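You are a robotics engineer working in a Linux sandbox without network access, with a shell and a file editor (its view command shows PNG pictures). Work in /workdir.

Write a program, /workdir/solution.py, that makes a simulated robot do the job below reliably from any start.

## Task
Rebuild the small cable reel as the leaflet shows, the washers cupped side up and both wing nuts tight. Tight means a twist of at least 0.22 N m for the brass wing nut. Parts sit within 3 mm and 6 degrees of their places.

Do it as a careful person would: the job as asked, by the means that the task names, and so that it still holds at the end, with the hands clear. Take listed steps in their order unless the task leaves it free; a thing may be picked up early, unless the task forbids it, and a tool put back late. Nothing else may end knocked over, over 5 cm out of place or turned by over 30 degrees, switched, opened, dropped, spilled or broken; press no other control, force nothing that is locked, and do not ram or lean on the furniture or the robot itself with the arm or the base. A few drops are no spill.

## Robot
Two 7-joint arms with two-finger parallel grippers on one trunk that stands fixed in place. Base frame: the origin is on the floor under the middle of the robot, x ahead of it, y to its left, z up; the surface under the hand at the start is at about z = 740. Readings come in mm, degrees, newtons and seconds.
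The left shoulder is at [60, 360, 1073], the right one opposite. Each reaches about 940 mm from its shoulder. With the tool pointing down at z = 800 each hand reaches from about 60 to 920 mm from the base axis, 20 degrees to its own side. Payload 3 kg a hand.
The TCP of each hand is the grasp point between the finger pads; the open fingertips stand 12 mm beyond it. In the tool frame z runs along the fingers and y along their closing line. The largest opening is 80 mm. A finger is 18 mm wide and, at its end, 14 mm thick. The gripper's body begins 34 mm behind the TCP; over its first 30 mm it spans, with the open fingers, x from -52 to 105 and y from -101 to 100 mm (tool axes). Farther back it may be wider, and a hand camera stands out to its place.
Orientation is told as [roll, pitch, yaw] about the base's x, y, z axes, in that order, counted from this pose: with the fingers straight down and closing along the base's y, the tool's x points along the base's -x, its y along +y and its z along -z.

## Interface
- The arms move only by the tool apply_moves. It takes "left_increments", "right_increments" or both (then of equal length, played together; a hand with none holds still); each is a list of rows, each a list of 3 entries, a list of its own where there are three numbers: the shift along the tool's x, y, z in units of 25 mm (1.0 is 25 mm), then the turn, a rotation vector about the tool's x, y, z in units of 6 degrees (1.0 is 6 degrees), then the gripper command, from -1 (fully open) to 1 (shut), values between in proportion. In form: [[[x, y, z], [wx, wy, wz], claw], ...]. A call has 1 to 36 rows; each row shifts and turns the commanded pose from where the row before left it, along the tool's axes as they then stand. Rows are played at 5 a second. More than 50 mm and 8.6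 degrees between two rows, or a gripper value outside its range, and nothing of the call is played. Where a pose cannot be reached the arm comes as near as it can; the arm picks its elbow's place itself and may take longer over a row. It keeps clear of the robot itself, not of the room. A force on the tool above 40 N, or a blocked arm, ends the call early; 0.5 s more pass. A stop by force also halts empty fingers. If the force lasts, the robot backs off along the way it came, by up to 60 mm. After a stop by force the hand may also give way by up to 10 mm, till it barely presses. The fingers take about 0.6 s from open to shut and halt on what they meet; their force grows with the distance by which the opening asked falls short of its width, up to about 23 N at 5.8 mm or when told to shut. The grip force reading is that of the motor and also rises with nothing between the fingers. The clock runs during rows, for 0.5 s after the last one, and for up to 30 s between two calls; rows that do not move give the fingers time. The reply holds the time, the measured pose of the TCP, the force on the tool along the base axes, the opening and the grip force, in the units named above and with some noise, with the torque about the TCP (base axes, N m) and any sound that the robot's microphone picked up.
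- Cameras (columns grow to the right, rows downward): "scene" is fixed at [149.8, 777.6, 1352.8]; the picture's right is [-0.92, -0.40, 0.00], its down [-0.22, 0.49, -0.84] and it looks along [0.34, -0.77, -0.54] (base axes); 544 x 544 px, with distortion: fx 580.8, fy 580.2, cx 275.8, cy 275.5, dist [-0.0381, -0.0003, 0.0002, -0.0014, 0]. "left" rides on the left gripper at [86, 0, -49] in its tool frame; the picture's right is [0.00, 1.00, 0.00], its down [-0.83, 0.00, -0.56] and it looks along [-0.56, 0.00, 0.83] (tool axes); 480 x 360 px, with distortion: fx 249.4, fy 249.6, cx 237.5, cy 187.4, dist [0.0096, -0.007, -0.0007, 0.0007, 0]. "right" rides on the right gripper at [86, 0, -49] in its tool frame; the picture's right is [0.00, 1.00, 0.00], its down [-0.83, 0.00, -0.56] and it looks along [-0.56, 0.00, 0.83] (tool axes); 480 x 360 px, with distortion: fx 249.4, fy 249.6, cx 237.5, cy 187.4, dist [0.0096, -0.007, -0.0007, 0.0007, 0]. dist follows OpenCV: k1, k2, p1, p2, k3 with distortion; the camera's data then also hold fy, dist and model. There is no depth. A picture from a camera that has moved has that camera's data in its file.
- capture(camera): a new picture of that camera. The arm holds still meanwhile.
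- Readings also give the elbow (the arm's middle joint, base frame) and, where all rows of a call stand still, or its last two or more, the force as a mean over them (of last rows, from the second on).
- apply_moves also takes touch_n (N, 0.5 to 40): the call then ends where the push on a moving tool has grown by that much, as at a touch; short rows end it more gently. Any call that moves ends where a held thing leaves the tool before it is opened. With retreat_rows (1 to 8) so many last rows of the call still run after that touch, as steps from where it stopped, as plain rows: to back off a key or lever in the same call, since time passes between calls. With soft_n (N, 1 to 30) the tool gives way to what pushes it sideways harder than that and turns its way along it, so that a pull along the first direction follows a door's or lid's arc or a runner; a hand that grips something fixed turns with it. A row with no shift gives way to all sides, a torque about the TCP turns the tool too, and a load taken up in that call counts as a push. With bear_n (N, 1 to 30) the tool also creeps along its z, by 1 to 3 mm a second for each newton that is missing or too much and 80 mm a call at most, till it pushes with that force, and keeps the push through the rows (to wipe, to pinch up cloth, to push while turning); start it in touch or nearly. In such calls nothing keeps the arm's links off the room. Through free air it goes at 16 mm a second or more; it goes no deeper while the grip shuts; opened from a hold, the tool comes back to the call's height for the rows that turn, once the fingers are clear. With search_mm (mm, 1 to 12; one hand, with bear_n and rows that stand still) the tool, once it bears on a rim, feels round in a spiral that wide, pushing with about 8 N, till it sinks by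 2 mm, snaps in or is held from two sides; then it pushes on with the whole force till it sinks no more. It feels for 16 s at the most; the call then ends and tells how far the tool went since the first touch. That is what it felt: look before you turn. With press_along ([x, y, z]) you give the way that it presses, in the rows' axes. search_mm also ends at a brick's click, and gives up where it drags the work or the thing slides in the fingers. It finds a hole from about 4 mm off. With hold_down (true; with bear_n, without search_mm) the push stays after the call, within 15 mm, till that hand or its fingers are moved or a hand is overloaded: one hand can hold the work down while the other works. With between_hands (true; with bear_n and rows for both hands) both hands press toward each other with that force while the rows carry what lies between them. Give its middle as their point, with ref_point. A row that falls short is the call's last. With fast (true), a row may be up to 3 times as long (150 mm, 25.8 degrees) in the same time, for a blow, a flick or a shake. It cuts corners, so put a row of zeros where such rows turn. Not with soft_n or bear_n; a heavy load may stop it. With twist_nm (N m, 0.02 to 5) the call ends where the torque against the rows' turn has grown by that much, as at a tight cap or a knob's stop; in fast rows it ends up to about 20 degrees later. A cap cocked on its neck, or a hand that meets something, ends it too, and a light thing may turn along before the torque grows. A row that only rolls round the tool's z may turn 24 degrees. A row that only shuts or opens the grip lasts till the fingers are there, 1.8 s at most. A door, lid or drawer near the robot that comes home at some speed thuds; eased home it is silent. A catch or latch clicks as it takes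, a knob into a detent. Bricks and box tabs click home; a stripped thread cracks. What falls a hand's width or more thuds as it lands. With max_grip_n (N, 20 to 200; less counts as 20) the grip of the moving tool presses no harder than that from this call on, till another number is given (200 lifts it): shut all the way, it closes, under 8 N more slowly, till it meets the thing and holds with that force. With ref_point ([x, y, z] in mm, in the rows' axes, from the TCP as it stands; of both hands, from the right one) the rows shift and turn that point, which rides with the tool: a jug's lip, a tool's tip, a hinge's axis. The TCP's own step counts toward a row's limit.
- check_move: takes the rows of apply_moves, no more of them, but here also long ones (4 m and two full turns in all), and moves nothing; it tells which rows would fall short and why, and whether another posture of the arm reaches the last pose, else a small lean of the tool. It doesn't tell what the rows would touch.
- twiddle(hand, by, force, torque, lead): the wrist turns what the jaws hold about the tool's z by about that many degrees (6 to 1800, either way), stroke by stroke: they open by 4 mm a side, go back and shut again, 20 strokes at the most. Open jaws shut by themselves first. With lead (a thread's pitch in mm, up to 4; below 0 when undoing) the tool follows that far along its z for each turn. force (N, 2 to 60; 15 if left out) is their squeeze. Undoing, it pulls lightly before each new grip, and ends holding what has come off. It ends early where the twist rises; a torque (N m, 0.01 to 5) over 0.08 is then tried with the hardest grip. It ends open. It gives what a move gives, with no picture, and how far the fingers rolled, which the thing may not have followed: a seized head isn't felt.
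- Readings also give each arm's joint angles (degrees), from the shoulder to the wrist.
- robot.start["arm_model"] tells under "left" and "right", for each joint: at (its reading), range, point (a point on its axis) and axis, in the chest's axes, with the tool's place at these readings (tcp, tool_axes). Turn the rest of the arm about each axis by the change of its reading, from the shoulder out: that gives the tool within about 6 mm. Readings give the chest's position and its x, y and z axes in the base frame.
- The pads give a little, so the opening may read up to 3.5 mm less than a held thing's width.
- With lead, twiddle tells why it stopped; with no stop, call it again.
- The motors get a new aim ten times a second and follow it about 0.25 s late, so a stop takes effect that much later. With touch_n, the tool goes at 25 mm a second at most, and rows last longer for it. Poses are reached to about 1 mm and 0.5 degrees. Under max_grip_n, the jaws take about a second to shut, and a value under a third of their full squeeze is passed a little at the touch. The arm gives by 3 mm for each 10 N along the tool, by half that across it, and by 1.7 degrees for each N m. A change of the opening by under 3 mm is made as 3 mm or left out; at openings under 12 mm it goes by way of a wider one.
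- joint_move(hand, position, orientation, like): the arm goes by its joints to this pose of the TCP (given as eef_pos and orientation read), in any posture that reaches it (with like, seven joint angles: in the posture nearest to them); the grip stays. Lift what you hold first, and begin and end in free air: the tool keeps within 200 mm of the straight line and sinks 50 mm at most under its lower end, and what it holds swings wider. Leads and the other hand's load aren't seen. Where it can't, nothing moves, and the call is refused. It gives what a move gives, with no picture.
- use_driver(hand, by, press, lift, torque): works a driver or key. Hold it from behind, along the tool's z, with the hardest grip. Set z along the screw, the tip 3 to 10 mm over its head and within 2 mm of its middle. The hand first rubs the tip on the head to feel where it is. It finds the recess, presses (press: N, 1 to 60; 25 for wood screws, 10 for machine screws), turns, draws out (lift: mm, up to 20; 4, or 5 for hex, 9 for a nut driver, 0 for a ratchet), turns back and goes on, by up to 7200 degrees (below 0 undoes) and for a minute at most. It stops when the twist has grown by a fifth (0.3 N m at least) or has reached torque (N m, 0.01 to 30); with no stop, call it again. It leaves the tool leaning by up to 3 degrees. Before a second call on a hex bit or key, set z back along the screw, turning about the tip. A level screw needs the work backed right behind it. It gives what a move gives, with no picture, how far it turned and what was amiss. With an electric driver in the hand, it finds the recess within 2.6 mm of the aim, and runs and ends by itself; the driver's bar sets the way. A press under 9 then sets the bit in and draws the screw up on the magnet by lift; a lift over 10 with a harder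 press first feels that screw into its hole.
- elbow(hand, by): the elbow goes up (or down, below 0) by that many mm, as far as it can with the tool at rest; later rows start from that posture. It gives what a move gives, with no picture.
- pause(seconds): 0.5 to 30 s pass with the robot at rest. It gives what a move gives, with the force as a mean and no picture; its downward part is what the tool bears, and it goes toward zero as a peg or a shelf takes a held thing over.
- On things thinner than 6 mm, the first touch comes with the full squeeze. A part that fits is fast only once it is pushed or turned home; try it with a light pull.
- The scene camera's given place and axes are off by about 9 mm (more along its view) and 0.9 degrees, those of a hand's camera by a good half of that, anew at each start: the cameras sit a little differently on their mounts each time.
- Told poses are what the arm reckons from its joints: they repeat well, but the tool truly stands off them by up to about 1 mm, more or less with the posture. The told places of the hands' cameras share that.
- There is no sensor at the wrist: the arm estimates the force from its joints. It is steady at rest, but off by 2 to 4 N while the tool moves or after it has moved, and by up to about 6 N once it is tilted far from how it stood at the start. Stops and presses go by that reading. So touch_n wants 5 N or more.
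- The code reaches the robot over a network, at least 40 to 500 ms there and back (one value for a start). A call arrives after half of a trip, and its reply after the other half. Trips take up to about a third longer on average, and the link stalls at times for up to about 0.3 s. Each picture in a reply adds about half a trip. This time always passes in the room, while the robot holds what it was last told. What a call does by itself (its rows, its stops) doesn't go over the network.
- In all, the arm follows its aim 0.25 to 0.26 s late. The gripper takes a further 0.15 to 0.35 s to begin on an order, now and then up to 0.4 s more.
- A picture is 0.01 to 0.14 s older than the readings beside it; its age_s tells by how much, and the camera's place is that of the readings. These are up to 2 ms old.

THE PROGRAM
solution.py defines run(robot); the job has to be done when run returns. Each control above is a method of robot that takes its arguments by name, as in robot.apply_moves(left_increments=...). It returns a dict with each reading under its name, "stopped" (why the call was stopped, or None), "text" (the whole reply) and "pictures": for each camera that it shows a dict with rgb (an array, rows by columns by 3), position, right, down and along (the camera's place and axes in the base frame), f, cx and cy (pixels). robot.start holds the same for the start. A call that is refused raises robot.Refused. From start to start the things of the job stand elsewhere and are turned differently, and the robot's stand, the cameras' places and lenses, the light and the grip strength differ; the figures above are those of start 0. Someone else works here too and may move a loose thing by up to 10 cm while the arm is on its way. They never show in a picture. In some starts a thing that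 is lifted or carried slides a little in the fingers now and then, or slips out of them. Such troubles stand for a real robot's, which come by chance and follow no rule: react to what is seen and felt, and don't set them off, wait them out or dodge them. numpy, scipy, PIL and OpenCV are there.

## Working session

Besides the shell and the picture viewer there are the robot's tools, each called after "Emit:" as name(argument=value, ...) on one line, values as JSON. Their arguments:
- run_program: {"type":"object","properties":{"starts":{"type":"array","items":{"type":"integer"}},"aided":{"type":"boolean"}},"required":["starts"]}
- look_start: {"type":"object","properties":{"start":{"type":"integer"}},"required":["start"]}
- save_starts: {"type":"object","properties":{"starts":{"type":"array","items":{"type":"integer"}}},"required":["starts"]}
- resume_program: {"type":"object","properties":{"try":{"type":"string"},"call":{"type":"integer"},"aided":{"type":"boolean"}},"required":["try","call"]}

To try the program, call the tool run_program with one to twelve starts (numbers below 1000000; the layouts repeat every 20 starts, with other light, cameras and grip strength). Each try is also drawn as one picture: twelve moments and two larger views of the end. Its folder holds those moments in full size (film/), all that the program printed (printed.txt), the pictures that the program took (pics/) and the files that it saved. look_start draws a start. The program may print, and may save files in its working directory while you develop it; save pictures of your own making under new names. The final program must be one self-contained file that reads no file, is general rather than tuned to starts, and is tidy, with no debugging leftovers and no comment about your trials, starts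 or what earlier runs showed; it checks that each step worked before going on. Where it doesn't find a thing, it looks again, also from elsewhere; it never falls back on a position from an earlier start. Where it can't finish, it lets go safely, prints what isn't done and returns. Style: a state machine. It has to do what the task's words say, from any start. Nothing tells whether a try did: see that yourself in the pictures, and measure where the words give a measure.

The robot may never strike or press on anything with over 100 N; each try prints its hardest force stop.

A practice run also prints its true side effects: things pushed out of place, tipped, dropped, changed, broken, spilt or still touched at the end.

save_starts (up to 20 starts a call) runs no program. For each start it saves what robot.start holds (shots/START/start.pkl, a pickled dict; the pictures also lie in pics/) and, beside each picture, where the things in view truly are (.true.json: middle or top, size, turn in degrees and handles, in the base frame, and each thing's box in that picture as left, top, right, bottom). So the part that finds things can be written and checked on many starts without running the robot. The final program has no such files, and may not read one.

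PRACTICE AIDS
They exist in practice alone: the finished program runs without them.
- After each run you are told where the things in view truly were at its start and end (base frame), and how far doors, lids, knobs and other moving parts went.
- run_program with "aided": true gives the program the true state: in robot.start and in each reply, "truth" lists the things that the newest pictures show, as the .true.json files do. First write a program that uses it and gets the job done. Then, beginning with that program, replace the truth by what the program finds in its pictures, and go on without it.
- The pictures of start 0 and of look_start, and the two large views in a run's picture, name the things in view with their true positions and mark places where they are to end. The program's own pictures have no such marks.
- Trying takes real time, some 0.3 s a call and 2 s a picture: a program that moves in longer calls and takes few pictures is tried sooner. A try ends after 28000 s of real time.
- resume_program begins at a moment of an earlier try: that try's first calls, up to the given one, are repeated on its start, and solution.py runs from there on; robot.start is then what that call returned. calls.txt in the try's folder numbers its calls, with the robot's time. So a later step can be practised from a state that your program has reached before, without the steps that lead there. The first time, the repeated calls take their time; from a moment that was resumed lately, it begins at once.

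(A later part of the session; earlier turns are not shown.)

```bash
cd /workdir && python3 - <<'E'
import glob
from PIL import Image, ImageDraw
tiles=[]
for s in (521,523,525,527,529,531,533,535,537,538):
    fs=sorted(glob.glob(f"runs/074_start{s}/pics/*_right.png"), key=lambda f:int(f.split('/')[-1].split('_')[0]))
    im=Image.open(fs[-1]).convert("RGB").crop((70,20,410,280)).resize((442,338),Image.LANCZOS)
    ImageDraw.Draw(im).text((4,4),str(s),fill=(255,0,0))
    tiles.append(im)
W=Image.new("RGB",(442*4,338*3))
for i,t in enumerate(tiles): W.paste(t,(442*(i%4),338*(i//4)))
W.save("end074.png")
E
cat src/g_washers.py
```

```text
    # ------------------------------------------------------------ washers

    def searching(self):
        """Views of the flange board, which is found anew, and then of the other places where a small part may lie."""
        hand = self.right
        middle = self.tray.out((-30, 0, 0)) if self.tray else at_height(self.stand, BOARD_FACE) - (70, 0, 0)
        for distance in (330, 440):
            view = hand.look_at(middle, distance, hand.bearing(middle), 15, CLEAR_HEIGHT + 10)
            tray = find_board(view, middle, 260.0)
            if tray:
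                self.tray = max((tray, tray.turned(180)), key=lambda side: stand_likeness(view, side, self.stand))
                self.stand = self.stand_top
                break
        if self.tray is None:
            raise Trouble("the flange board is not to be seen")
        yield view
        for shift, yaw in (((0, -90, 0), 0), ((0, -90, 0), 70), ((140, -130, 0), 0), ((-90, -130, 0), 0), ((0, 110, 0), 40), ((60, -420, 0), 0)):
            target = self.base.pos + shift
            yield hand.look_at(target, 360, hand.bearing(target) + yaw, 10, CLEAR_HEIGHT + 10)

    def go_over(self, hand, tool):
        """Goes to the pose at a height at which the hand clears what is on the way."""
        relief, start, end = self.relief(), hand.angles, hand.angles_for(tool)
        height = max(hand.pos[2], tool.pos[2])
        way = [Pose(at_height(hand.pos + part * (tool.pos - hand.pos), height), tool_axes(start + part * (end - start))) for part in np.linspace(0, 1, 25)]
        hand.travel(tool, height + max(0.0, 30.0 - min(relief.room(pose, hand.gap, 40.0) for pose in way)))

    def tipping_plans(self, pitch, offset):
        """Ways to hold the thing over the stand with the hand tipped, that far from the middle toward the hand.

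        Tipped in line with the forearm the wrist would flip over, so it is rather tipped across it.
        """
        for yaw in range(70, 191, 10):
            axes = tool_axes((0, pitch, self.right.bearing(self.stand_top) + yaw))
            yield 0.5 * abs(yaw - 110), Pose(self.stand_top - offset * at_height(axes[:, 2], 0) - axes @ self.held.pos, axes)

    def lower_onto_stand(self, plans, footing, outline):
        """Sets the footing of the held thing on the stand, by the best of the plans; each is a cost and a tool pose."""
        hand, relief = self.right, self.relief()
        plans = [(cost, tool.raised(self.stand_top[2] - (tool @ self.held).out(footing)[:, 2].min())) for cost, tool in plans]
        plans.sort(key=lambda plan: plan[0] + hand.strain(plan[1]) - 8.0 * min(0.0, relief.room(plan[1], hand.gap, hand.gap + 14)))
        for _, tool in plans[:12]:
            dbg("  put", _, tool.pos, hand.angles_for(tool), hand.stretch(tool), relief.room(tool, hand.gap, hand.gap + 14))
            tool = tool.raised(-min(0.0, relief.above((tool @ self.held).out(outline)), relief.room(tool, hand.gap)))
            upright = Pose(tool.pos + 50 * UP, tool_axes((0, 0, hand.angles_for(tool)[2])))
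            if hand.reaches(upright, tool.raised(50), tool):
                break
        else:
            raise Trouble("the hand cannot set the part on the stand")
        self.go_over(hand, upright)
        hand.go(tool.raised(50))
        hand.raise_elbow()
        hand.steer(tool.raised(18))
        hand.feel(tool.raised(-2), 1.5, 5.0)
        dbg("  down", hand.true_pos - tool.pos)
        place = hand.tool @ self.held
        self.release(hand, 15.0)
        hand.go(hand.aim.raised(60), step=15)
        return place

    def put_down(self):
        """Lays a small part that cannot be placed as it is held on the stand, to be taken anew."""
        bulk = lattice((-12, 12), (-12, 12), (-2, 2))
        self.lower_onto_stand(self.tipping_plans(0.0, 0.0), bulk, bulk)
        return "check_small_parts"

    def shove(self, points):
        """Pushes a small part that cannot be taken as it lies, with the shut fingers, to where it has more room."""
        hand, relief = self.right, self.relief(*self.beside)
        middle, (bottom, top) = points.mean(0), np.percentile(points[:, 2], (0, 100))
        plans = []
        for angle, flip, aside in itertools.product(range(0, 360, 15), (0, 180), (0, -10, 10)):
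            way = 28.0 * toward(angle)
            behind = FINGER_WIDTH / 2 + 4.0 - ((points - middle) @ toward(angle)).min()
            start = Pose(at_height(middle - behind * toward(angle) + aside * toward(angle + 90), top + FINGERTIP), tool_axes((0, 0, angle + flip)))
            sink = min(top - bottom - 3.0, *(relief.room(start.shifted(part * way), 0.0) - 1.5 for part in np.linspace(0, 1.2, 7)))
            crowding = np.mean([relief.above((middle + way + radius * toward(side))[None]) < middle[2] - bottom - 3.0 for radius in (20, 35) for side in range(0, 360, 20)])
            fall = max(0.0, relief.above((middle + way)[None]) - (middle[2] - bottom))
            cost = -2 * min(sink, 6.0) - 3 * relief.freedom(points + 2 * UP, way) + 30 * crowding + fall + 0.3 * abs(aside) + 0.2 * hand.strain(start)
            plans.append((cost, start.raised(-sink), 1.2 * way))
        _, start, way = min(plans, key=lambda plan: plan[0])
        dbg("  shove", _, start.pos, start.yaw, way, top + FINGERTIP - start.pos[2])
        hand.open_to(0)
        self.go_over(hand, start.raised(30))
        hand.steer(start.raised(15))
        if hand.feel(start, 3.0, 5.0):
            hand.feel(start.shifted(way), 3.0, 8.0)
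            hand.go(hand.aim.shifted(-0.15 * way))
        hand.go(hand.aim.raised(30))
        return "check_small_parts"

    def is_under_rim(self, p, room):
        """Whether a part lies low down with less than that room to the reel."""
        return p[2] < self.stand_top[2] and norm((p - self.base.pos)[:2]) < FLANGE_RADIUS + room

    def pushing_pose(self, way):
        """The pose in which the open fingers lie against the rim of the top flange, ready to push the reel that way."""
        tool = Pose(self.reel.pos) @ rim_grip(heading(-way), 0, -4.0)
        return min((tool, tool.turned(180)), key=lambda tool: self.right.strain(tool, tool.shifted(way)))

    def way_from(self, p, room):
        """Where to slide the reel so that there is that room at p, or nearer to it."""
        def cost(way):
            end = self.base.pos + way
            crowding = max(0.0, FLANGE_RADIUS + room + 12.0 - norm((p - end)[:2]))
            overlaps = [FLANGE_RADIUS - norm(np.maximum(np.abs(board.into(end)[:2]) - (150.0, 110.0), 0.0)) for board in (self.rack, self.tray)]
            overlaps += [NEAR_EDGE + FLANGE_RADIUS - end[0], end[0] + FLANGE_RADIUS + 30.0 - self.leaflet_foot, beyond_screwing(end)]
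            strain = self.right.strain(self.pushing_pose(way).shifted(-8.0 * way / norm(way)))
            return crowding + 2.0 * np.maximum(overlaps, 0.0).sum() + 0.2 * norm((end - self.home)[:2]) + 0.3 * strain

        return min((length * toward(angle) for length in (20.0, 35.0, 50.0, 65.0) for angle in range(0, 360, 15)), key=cost)

    def slide_reel(self, way, following="check_small_parts"):
        """Pushes the reel that way; following is the state that is to look at it next."""
        hand, tool, back = self.right, self.pushing_pose(way), -8.0 * way / norm(way)
        dbg("  slide", way, tool.pos, hand.angles_for(tool))
        hand.set_gap(80)
        self.go_over(hand, tool.shifted(back).raised(30))
        hand.steer(tool.shifted(back).raised(15))
        if not hand.feel(tool.shifted(back), 3.0):
            raise Trouble("the fingers met something beside the reel")
        hand.feel(tool.shifted(way), 4.0, 20.0)
        self.base = self.base.shifted(at_height(hand.true_pos - tool.pos, 0))
        hand.go(hand.aim.shifted(back), hand.aim.shifted(back).raised(30))
        return following

    def check_small_parts(self):
        self.back_off(self.right)
        view = self.locate_reel(self.right)
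        if self.held:
            errand, self.errand = self.errand, "put_down"
            return errand
        self.nuts_on = [k for k in (0, 1) if k in self.nuts_tight or has_nut(view, self.bolt_tip(k))]
        self.washers_on = [k for k in (0, 1) if k in self.nuts_on or self.has_washer(view, k)]
        dbg("  on", self.washers_on, self.nuts_on)
        if len(self.washers_on) == 2 and len(self.nuts_on) < 2 and self.spot_nut(view, FLANGE_RADIUS - 8.0):
            return "take_nut"
        return self.next_small_part()

    def next_small_part(self):
        if len(self.washers_on) < 2:
            return "find_washer"
        if set(self.nuts_on) - set(self.nuts_tight):
            return "run_down"
        return "find_nut" if len(self.nuts_on) < 2 else "tighten"

    def washer_seat(self, number):
        return Pose(self.bolt_tip(number) - 12 * UP)

    def has_washer(self, view, number):
        place = self.washer_seat(number)
        washer, share = fit(Washer(), [view], place, (2, 2, 2, 4, 4, 0), (5, 3, 2, 1.5), bolt_blocks(self.base))
        dbg("  washer placed", washer.pos - place.pos, washer.tilt, share)
        return share > 0.55 and norm(washer.pos - place.pos) < 4.0

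    def find_washer(self):
        for view in self.searching():
            relief, levels = self.relief(), (BOARD_FACE + 8, self.stand_top[2] + 5, self.reel.pos[2] + 5)
            washers = [washer for z in levels for washer in find_washers(view, view.on_level(view.centre, z), 220.0)]
            washers = [washer for washer in washers if relief.bears(disc(washer.pos, WASHER_RADIUS))]
            washers = [washer for washer in washers if all(norm(washer.pos - self.washer_seat(k).pos) > 20.0 for k in self.washers_on)]
            dbg("  washers", [w.pos for w in washers])
            if washers:
                washers.sort(key=lambda washer: norm(washer.pos - self.base.pos))
                self.place, self.beside = washers[-1].pos, [disc(washer.pos, WASHER_RADIUS) for washer in washers[:-1]]
                return "take_washer"
        raise Trouble("no washer is to be seen")

    def washer_grip(self, washer):
        relief, width, easy = self.relief(*self.beside), 2 * WASHER_RADIUS, self.right.easy_yaw(washer.pos)
        grips = []
        for yaw in range(-135, 136, 15):
            tool = Pose(washer.pos + 4.0 * UP, tool_axes((0, 0, easy + yaw)))
            rise = max(0.0, -relief.room(tool, width, width + 10))
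            hidden = relief.hidden(tool.raised(40 + rise), disc(washer.pos, WASHER_RADIUS))
            grips.append((self.right.strain(tool) + 0.05 * abs(yaw) + 10.0 * rise + 3.0 * max(0, hidden - 3), tool.raised(rise), rise))
        _, tool, rise = min(grips, key=lambda grip: grip[0])
        dbg("  washer grip", _, rise, tool.yaw)
        if rise > 8.0:
            raise Trouble("there is no room to take the washer")
        return tool, rise > 0

    def take_washer(self):
        if self.is_under_rim(self.place, WASHER_ROOM):
            return self.slide_reel(self.way_from(self.place, WASHER_ROOM))
        hand = self.right
        tool, _ = self.washer_grip(Pose(self.place))
        hand.set_gap(2 * WASHER_RADIUS + 10)
        hand.travel(tool.raised(40), CLEAR_HEIGHT)
        washer, share = fit(Washer(), [hand.look()], Pose(self.place), (5, 5, 5, 2, 2, 0), (12, 6, 3, 2, 1.5))
        dbg("  washer seen", washer.pos, washer.tilt, share)
        if share < 0.55:
            raise Trouble("the washer is not where it was")
        tool, grounded = self.washer_grip(washer)
        hand.go(tool.at(hand.pos[2]))
        hand.steer(tool.raised(14))
        hand.feel(tool.raised(-2.0 * grounded), 2.0, 5.0)
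        self.grip(hand, washer, 2 * WASHER_RADIUS, "set_washer")
        hand.go(hand.aim.raised(25), step=10)
        return "set_washer"

    def sight_held_washer(self, view):
        if not self.sight_held(view, Washer(), (2, 2, 2, 4, 4, 0), 0.5):
            raise Trouble("the washer is not to be seen in the fingers")

    def tip_washer(self):
        """Tips a washer that lies hollow side down in the fingers, against the stand's edge."""
        hand, relief = self.right, self.relief()
        reach, sink = 11.5, 12.5
        tools = [Pose(self.stand_top + (STAND_RADIUS + reach) * toward(yaw), tool_axes((0, 0, yaw))) for yaw in range(0, 360, 10)]
        tools = [Pose(tool.pos - tool.axes @ self.held.pos, tool.axes) for tool in tools]
        tool = min(tools, key=lambda tool: hand.strain(tool) - min(10.0, relief.room(tool.raised(-sink), hand.gap)))
        self.go_over(hand, tool.raised(20))
        hand.steer(tool.raised(8))
        hand.feel(tool.raised(-sink), 2.0, 20.0)
        tipped = math.degrees(math.atan2(tool.pos[2] - hand.true_pos[2], reach))
        dbg("  flip", hand.true_pos, hand.read("ft_force"), tipped)
        self.held, self.errand = Pose(self.held.pos, turn(pitch=tipped) @ self.held.axes), "flip_washer"
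        hand.go(hand.aim.raised(30), step=10)
        return "flip_washer"

    def flip_washer(self):
        """Tips the washer on past upright, and lets it fall over on the stand."""
        rim = disc((0, 0, 0), WASHER_RADIUS)
        self.lower_onto_stand(self.tipping_plans(STEEPEST_PITCH, -10.0), rim, rim)
        return "find_washer"

    def sight_reel(self, view, blocks=()):
        blocks = [*blocks, *bolt_blocks(self.base), *[block(Pose(self.bolt_tip(k)), (-18, -18, -17), (18, 18, -11)) for k in self.washers_on]]
        seen, share = fit(Flange(), [view], self.reel, (6, 6, 1, 0, 0, 4), (14, 8, 4, 2, 1.5), blocks)
        dbg("  reel seen", seen.pos - self.reel.pos, wrap(seen.yaw - self.reel.yaw), share)
        if share < 0.55:
            raise Trouble("the reel is not where it was")
        self.base = seen.raised(-REEL_HEIGHT)

    def over_bolt(self, number, rise, yaw):
        """The tool pose that holds the thing level, its origin that far above the bolt's tip."""
        axes = tool_axes((0, 0, yaw))
        up = axes @ self.held.axes[:, 2]
        axes = spin(np.degrees(np.cross(up, UP))) @ axes
        return Pose(self.bolt_tip(number) + rise * UP - axes @ self.held.pos, axes)

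    def set_washer(self):
        hand, number = self.right, min({0, 1} - set(self.washers_on))
        view = hand.look()
        self.sight_held_washer(view)
        if not is_hollow_up(view, view.tool @ self.held):
            return "tip_washer"
        yaw = hand.bearing(self.base.pos) + 15
        self.go_over(hand, self.over_bolt(number, 40, yaw))
        view = hand.look()
        self.sight_held_washer(view)
        self.sight_reel(view, [block(view.tool @ self.held, (-19, -19, -5), (19, 19, 1))])
        hand.steer(self.over_bolt(number, 16, yaw))
        self.slip_over(hand, lambda rise: self.over_bolt(number, rise, yaw), 7.0, -5.0, -7.0, 5.0)
        self.release(hand)
        hand.go(hand.aim.raised(45), step=15)
        if not self.has_washer(hand.look(), number):
            raise Trouble("the washer does not lie round its bolt")
        self.washers_on.append(number)
        return self.next_small_part()
```

View /workdir/end074.png

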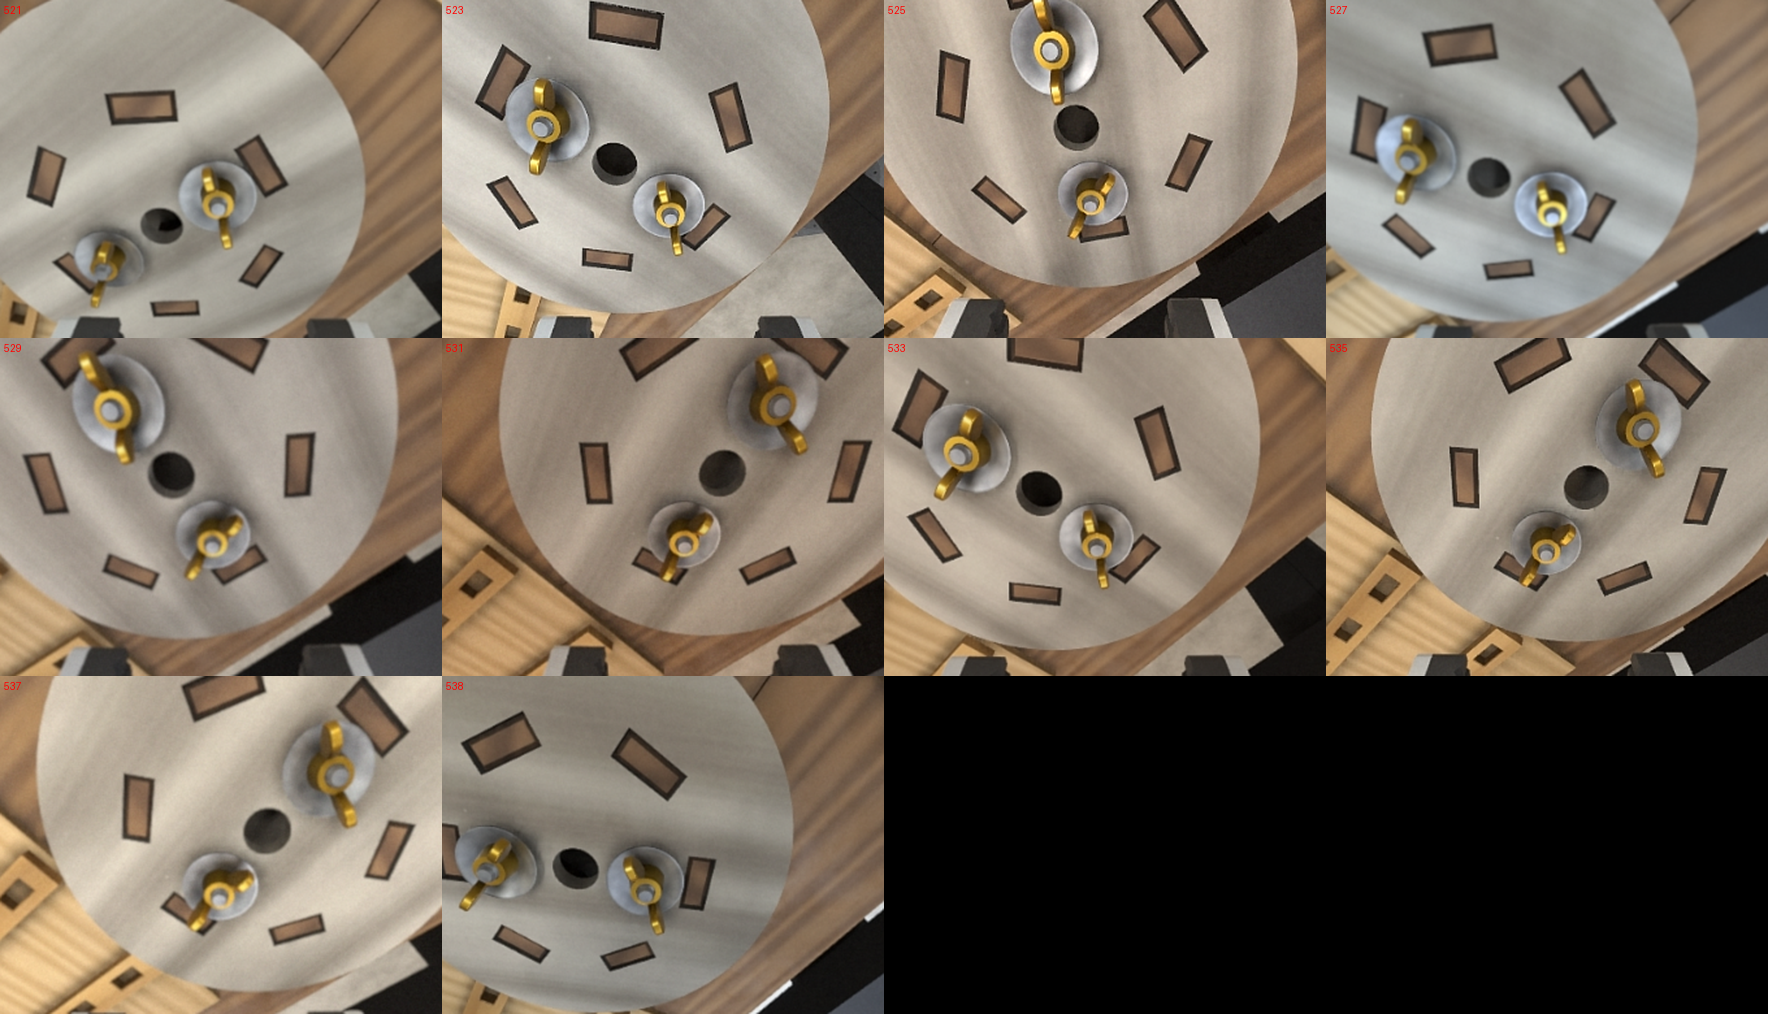

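```bash
cd /workdir && cat > solution.py <<'E'
def run(robot):
    seen = list(robot.start.get("truth") or [])
    for cam in ("right", "scene"):
        seen += robot.capture(camera=cam).get("truth") or []
    for t in seen:
        if "washer" in t["name"] or "nut" in t["name"]:
            print(t["name"], t["centre"], "tilt", t.get("tilt"))
E
tail -3 runs/074_start527/calls.txt
python3 - <<'E'
import glob, json
import numpy as np
from PIL import Image, ImageDraw
fs=sorted(glob.glob("runs/074_start527/pics/*_right.png"), key=lambda f:int(f.split('/')[-1].split('_')[0]))
print(len(fs), [f.split('/')[-1].split('_')[0] for f in fs[:70]])
tiles=[]
for f in fs[8:56]:
    im=Image.open(f).convert("RGB").crop((110,70,370,300)).resize((220,195),Image.LANCZOS)
    ImageDraw.Draw(im).text((4,4),f.split('/')[-1].split('_')[0],fill=(255,0,0))
    tiles.append(im)
W=Image.new("RGB",(220*8,195*6))
for i,t in enumerate(tiles): W.paste(t,(220*(i%8),195*(i//8)))
W.save("w527.png")
E
```

```text
859 1532.2 s apply_moves
860 1532.5 s capture
861 1537.6 s apply_moves
184 ['000', '002', '005', '007', '010', '159', '168', '178', '182', '184', '191', '193', '197', '198', '201', '205', '219', '221', '223', '230', '232', '236', '237', '240', '246', '248', '250', '252', '259', '261', '267', '270', '272', '274', '276', '282', '291', '293', '296', '301', '312', '314', '316', '321', '323', '330', '332', '338', '345', '351', '358', '364', '370', '377', '383', '385', '387', '389', '392', '394', '400', '402', '404', '406', '408', '410', '418', '427', '437', '469']
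```

Emit:
resume_program(try="074_start527", call=860, aided=true)

```text
start 527: the program ran to its end; ended at 1534 s after 2 calls; force stops 0; side effects: none; picture: runs/075_start527/film.png
truly, at the start (base frame, mm): bolted reel flange middle [465.0, 36.0, 803.0], turned -150.0 degrees; reel stave middle [397.0, 408.0, 801.0], turned -11.0 degrees; reel stave middle [384.0, 341.0, 801.0], turned -11.0 degrees; reel stave middle [372.0, 274.0, 801.0], turned -11.0 degrees; reel stave middle [515.0, 385.0, 801.0], turned -11.0 degrees; reel stave middle [502.0, 319.0, 801.0], turned -11.0 degrees; reel stave middle [490.0, 252.0, 801.0], turned -11.0 degrees; loose reel flange middle [511.0, -265.0, 790.0], turned -91.0 degrees; cupped washer middle [355.0, -181.0, 761.0], turned -91.0 degrees; cupped washer middle [354.0, -233.0, 761.0], turned -91.0 degrees; brass wing nut middle [365.0, -324.0, 757.0], turned -45.0 degrees; brass wing nut middle [418.0, -353.0, 757.0], turned -20.0 degrees; stave board middle [443.0, 330.0, 750.0], turned -101.0 degrees; flange board middle [466.0, -264.0, 762.0], turned -91.0 degrees; leaflet middle [744.0, 85.0, 873.0], turned -91.0 degrees
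truly, at the end (base frame, mm): bolted reel flange middle [464.0, 36.0, 803.0], turned -158.0 degrees; reel stave middle [509.0, 0.0, 797.0], turned 142.0 degrees; reel stave middle [410.0, 14.0, 797.0], turned 22.0 degrees; reel stave middle [471.0, 94.0, 797.0], turned -98.0 degrees; reel stave middle [456.0, -21.0, 797.0], turned -98.0 degrees; reel stave middle [418.0, 72.0, 797.0], turned -38.0 degrees; reel stave middle [517.0, 58.0, 797.0], turned -158.0 degrees; loose reel flange middle [463.0, 36.0, 843.0], turned -158.0 degrees; cupped washer middle [433.0, 23.0, 851.0], turned -115.0 degrees; cupped washer middle [495.0, 49.0, 851.0], turned -44.0 degrees; brass wing nut middle [432.0, 23.0, 861.0], turned -28.0 degrees; brass wing nut middle [495.0, 49.0, 861.0], turned -62.0 degrees; leaflet middle [744.0, 85.0, 873.0], turned -91.0 degrees; flange board middle [466.0, -259.0, 762.0], turned -90.0 degrees; stave board middle [443.0, 330.0, 750.0], turned -101.0 degrees
cupped washer [433.0, 23.0, 851.0] tilt 0
cupped washer [495.0, 49.0, 851.0] tilt 0
brass wing nut [432.0, 23.0, 861.0] tilt 0
brass wing nut [495.0, 49.0, 861.0] tilt 0
cupped washer [433.0, 23.0, 851.0] tilt 0
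cupped washer [495.0, 49.0, 851.0] tilt 0
brass wing nut [432.0, 23.0, 861.0] tilt 0
brass wing nut [495.0, 49.0, 861.0] tilt 0
cupped washer [433.0, 23.0, 851.0] tilt 0
cupped washer [495.0, 49.0, 851.0] tilt 0
brass wing nut [432.0, 23.0, 861.0] tilt 0
brass wing nut [495.0, 49.0, 861.0] tilt 0
```

```bash
cd /workdir && cp final_v4.py solution.py && cmp solution.py runs/074_start527/solution.py && echo "final program restored"
```

```text
final program restored
```

View /workdir/w527.png

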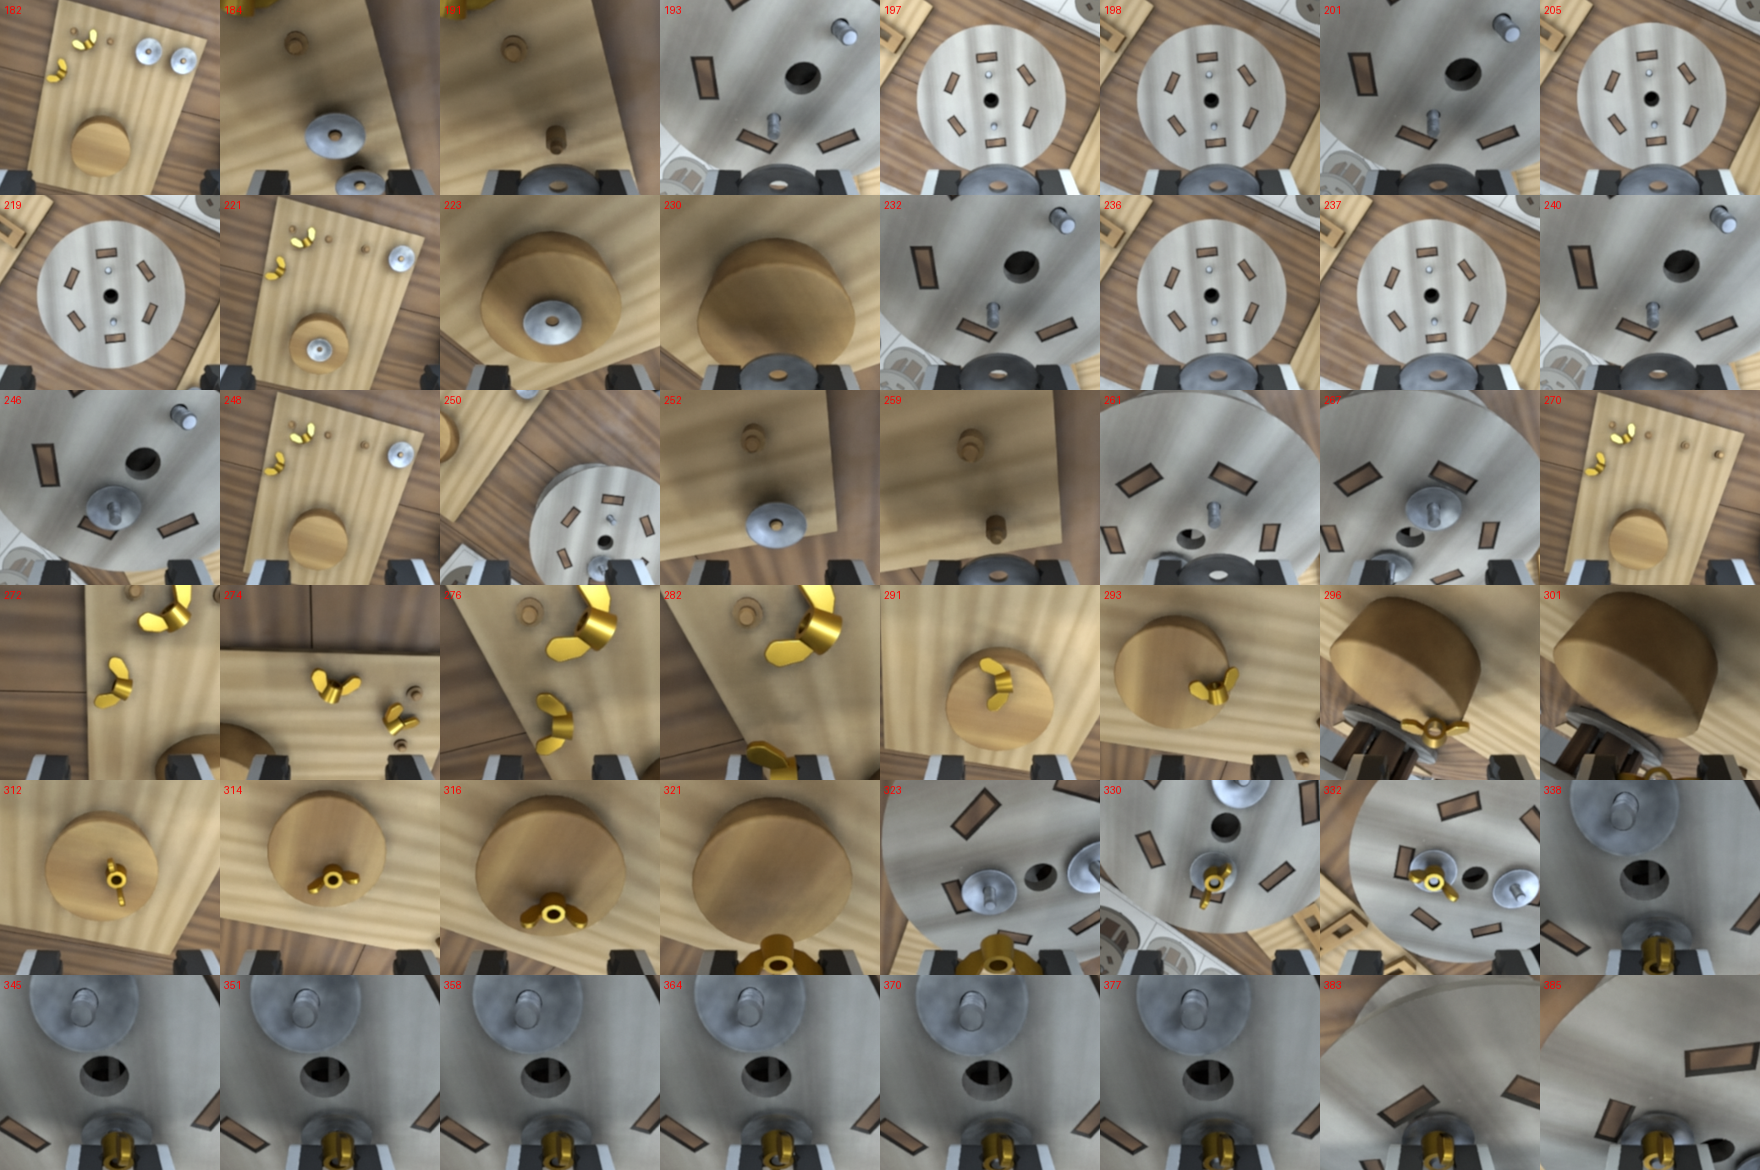

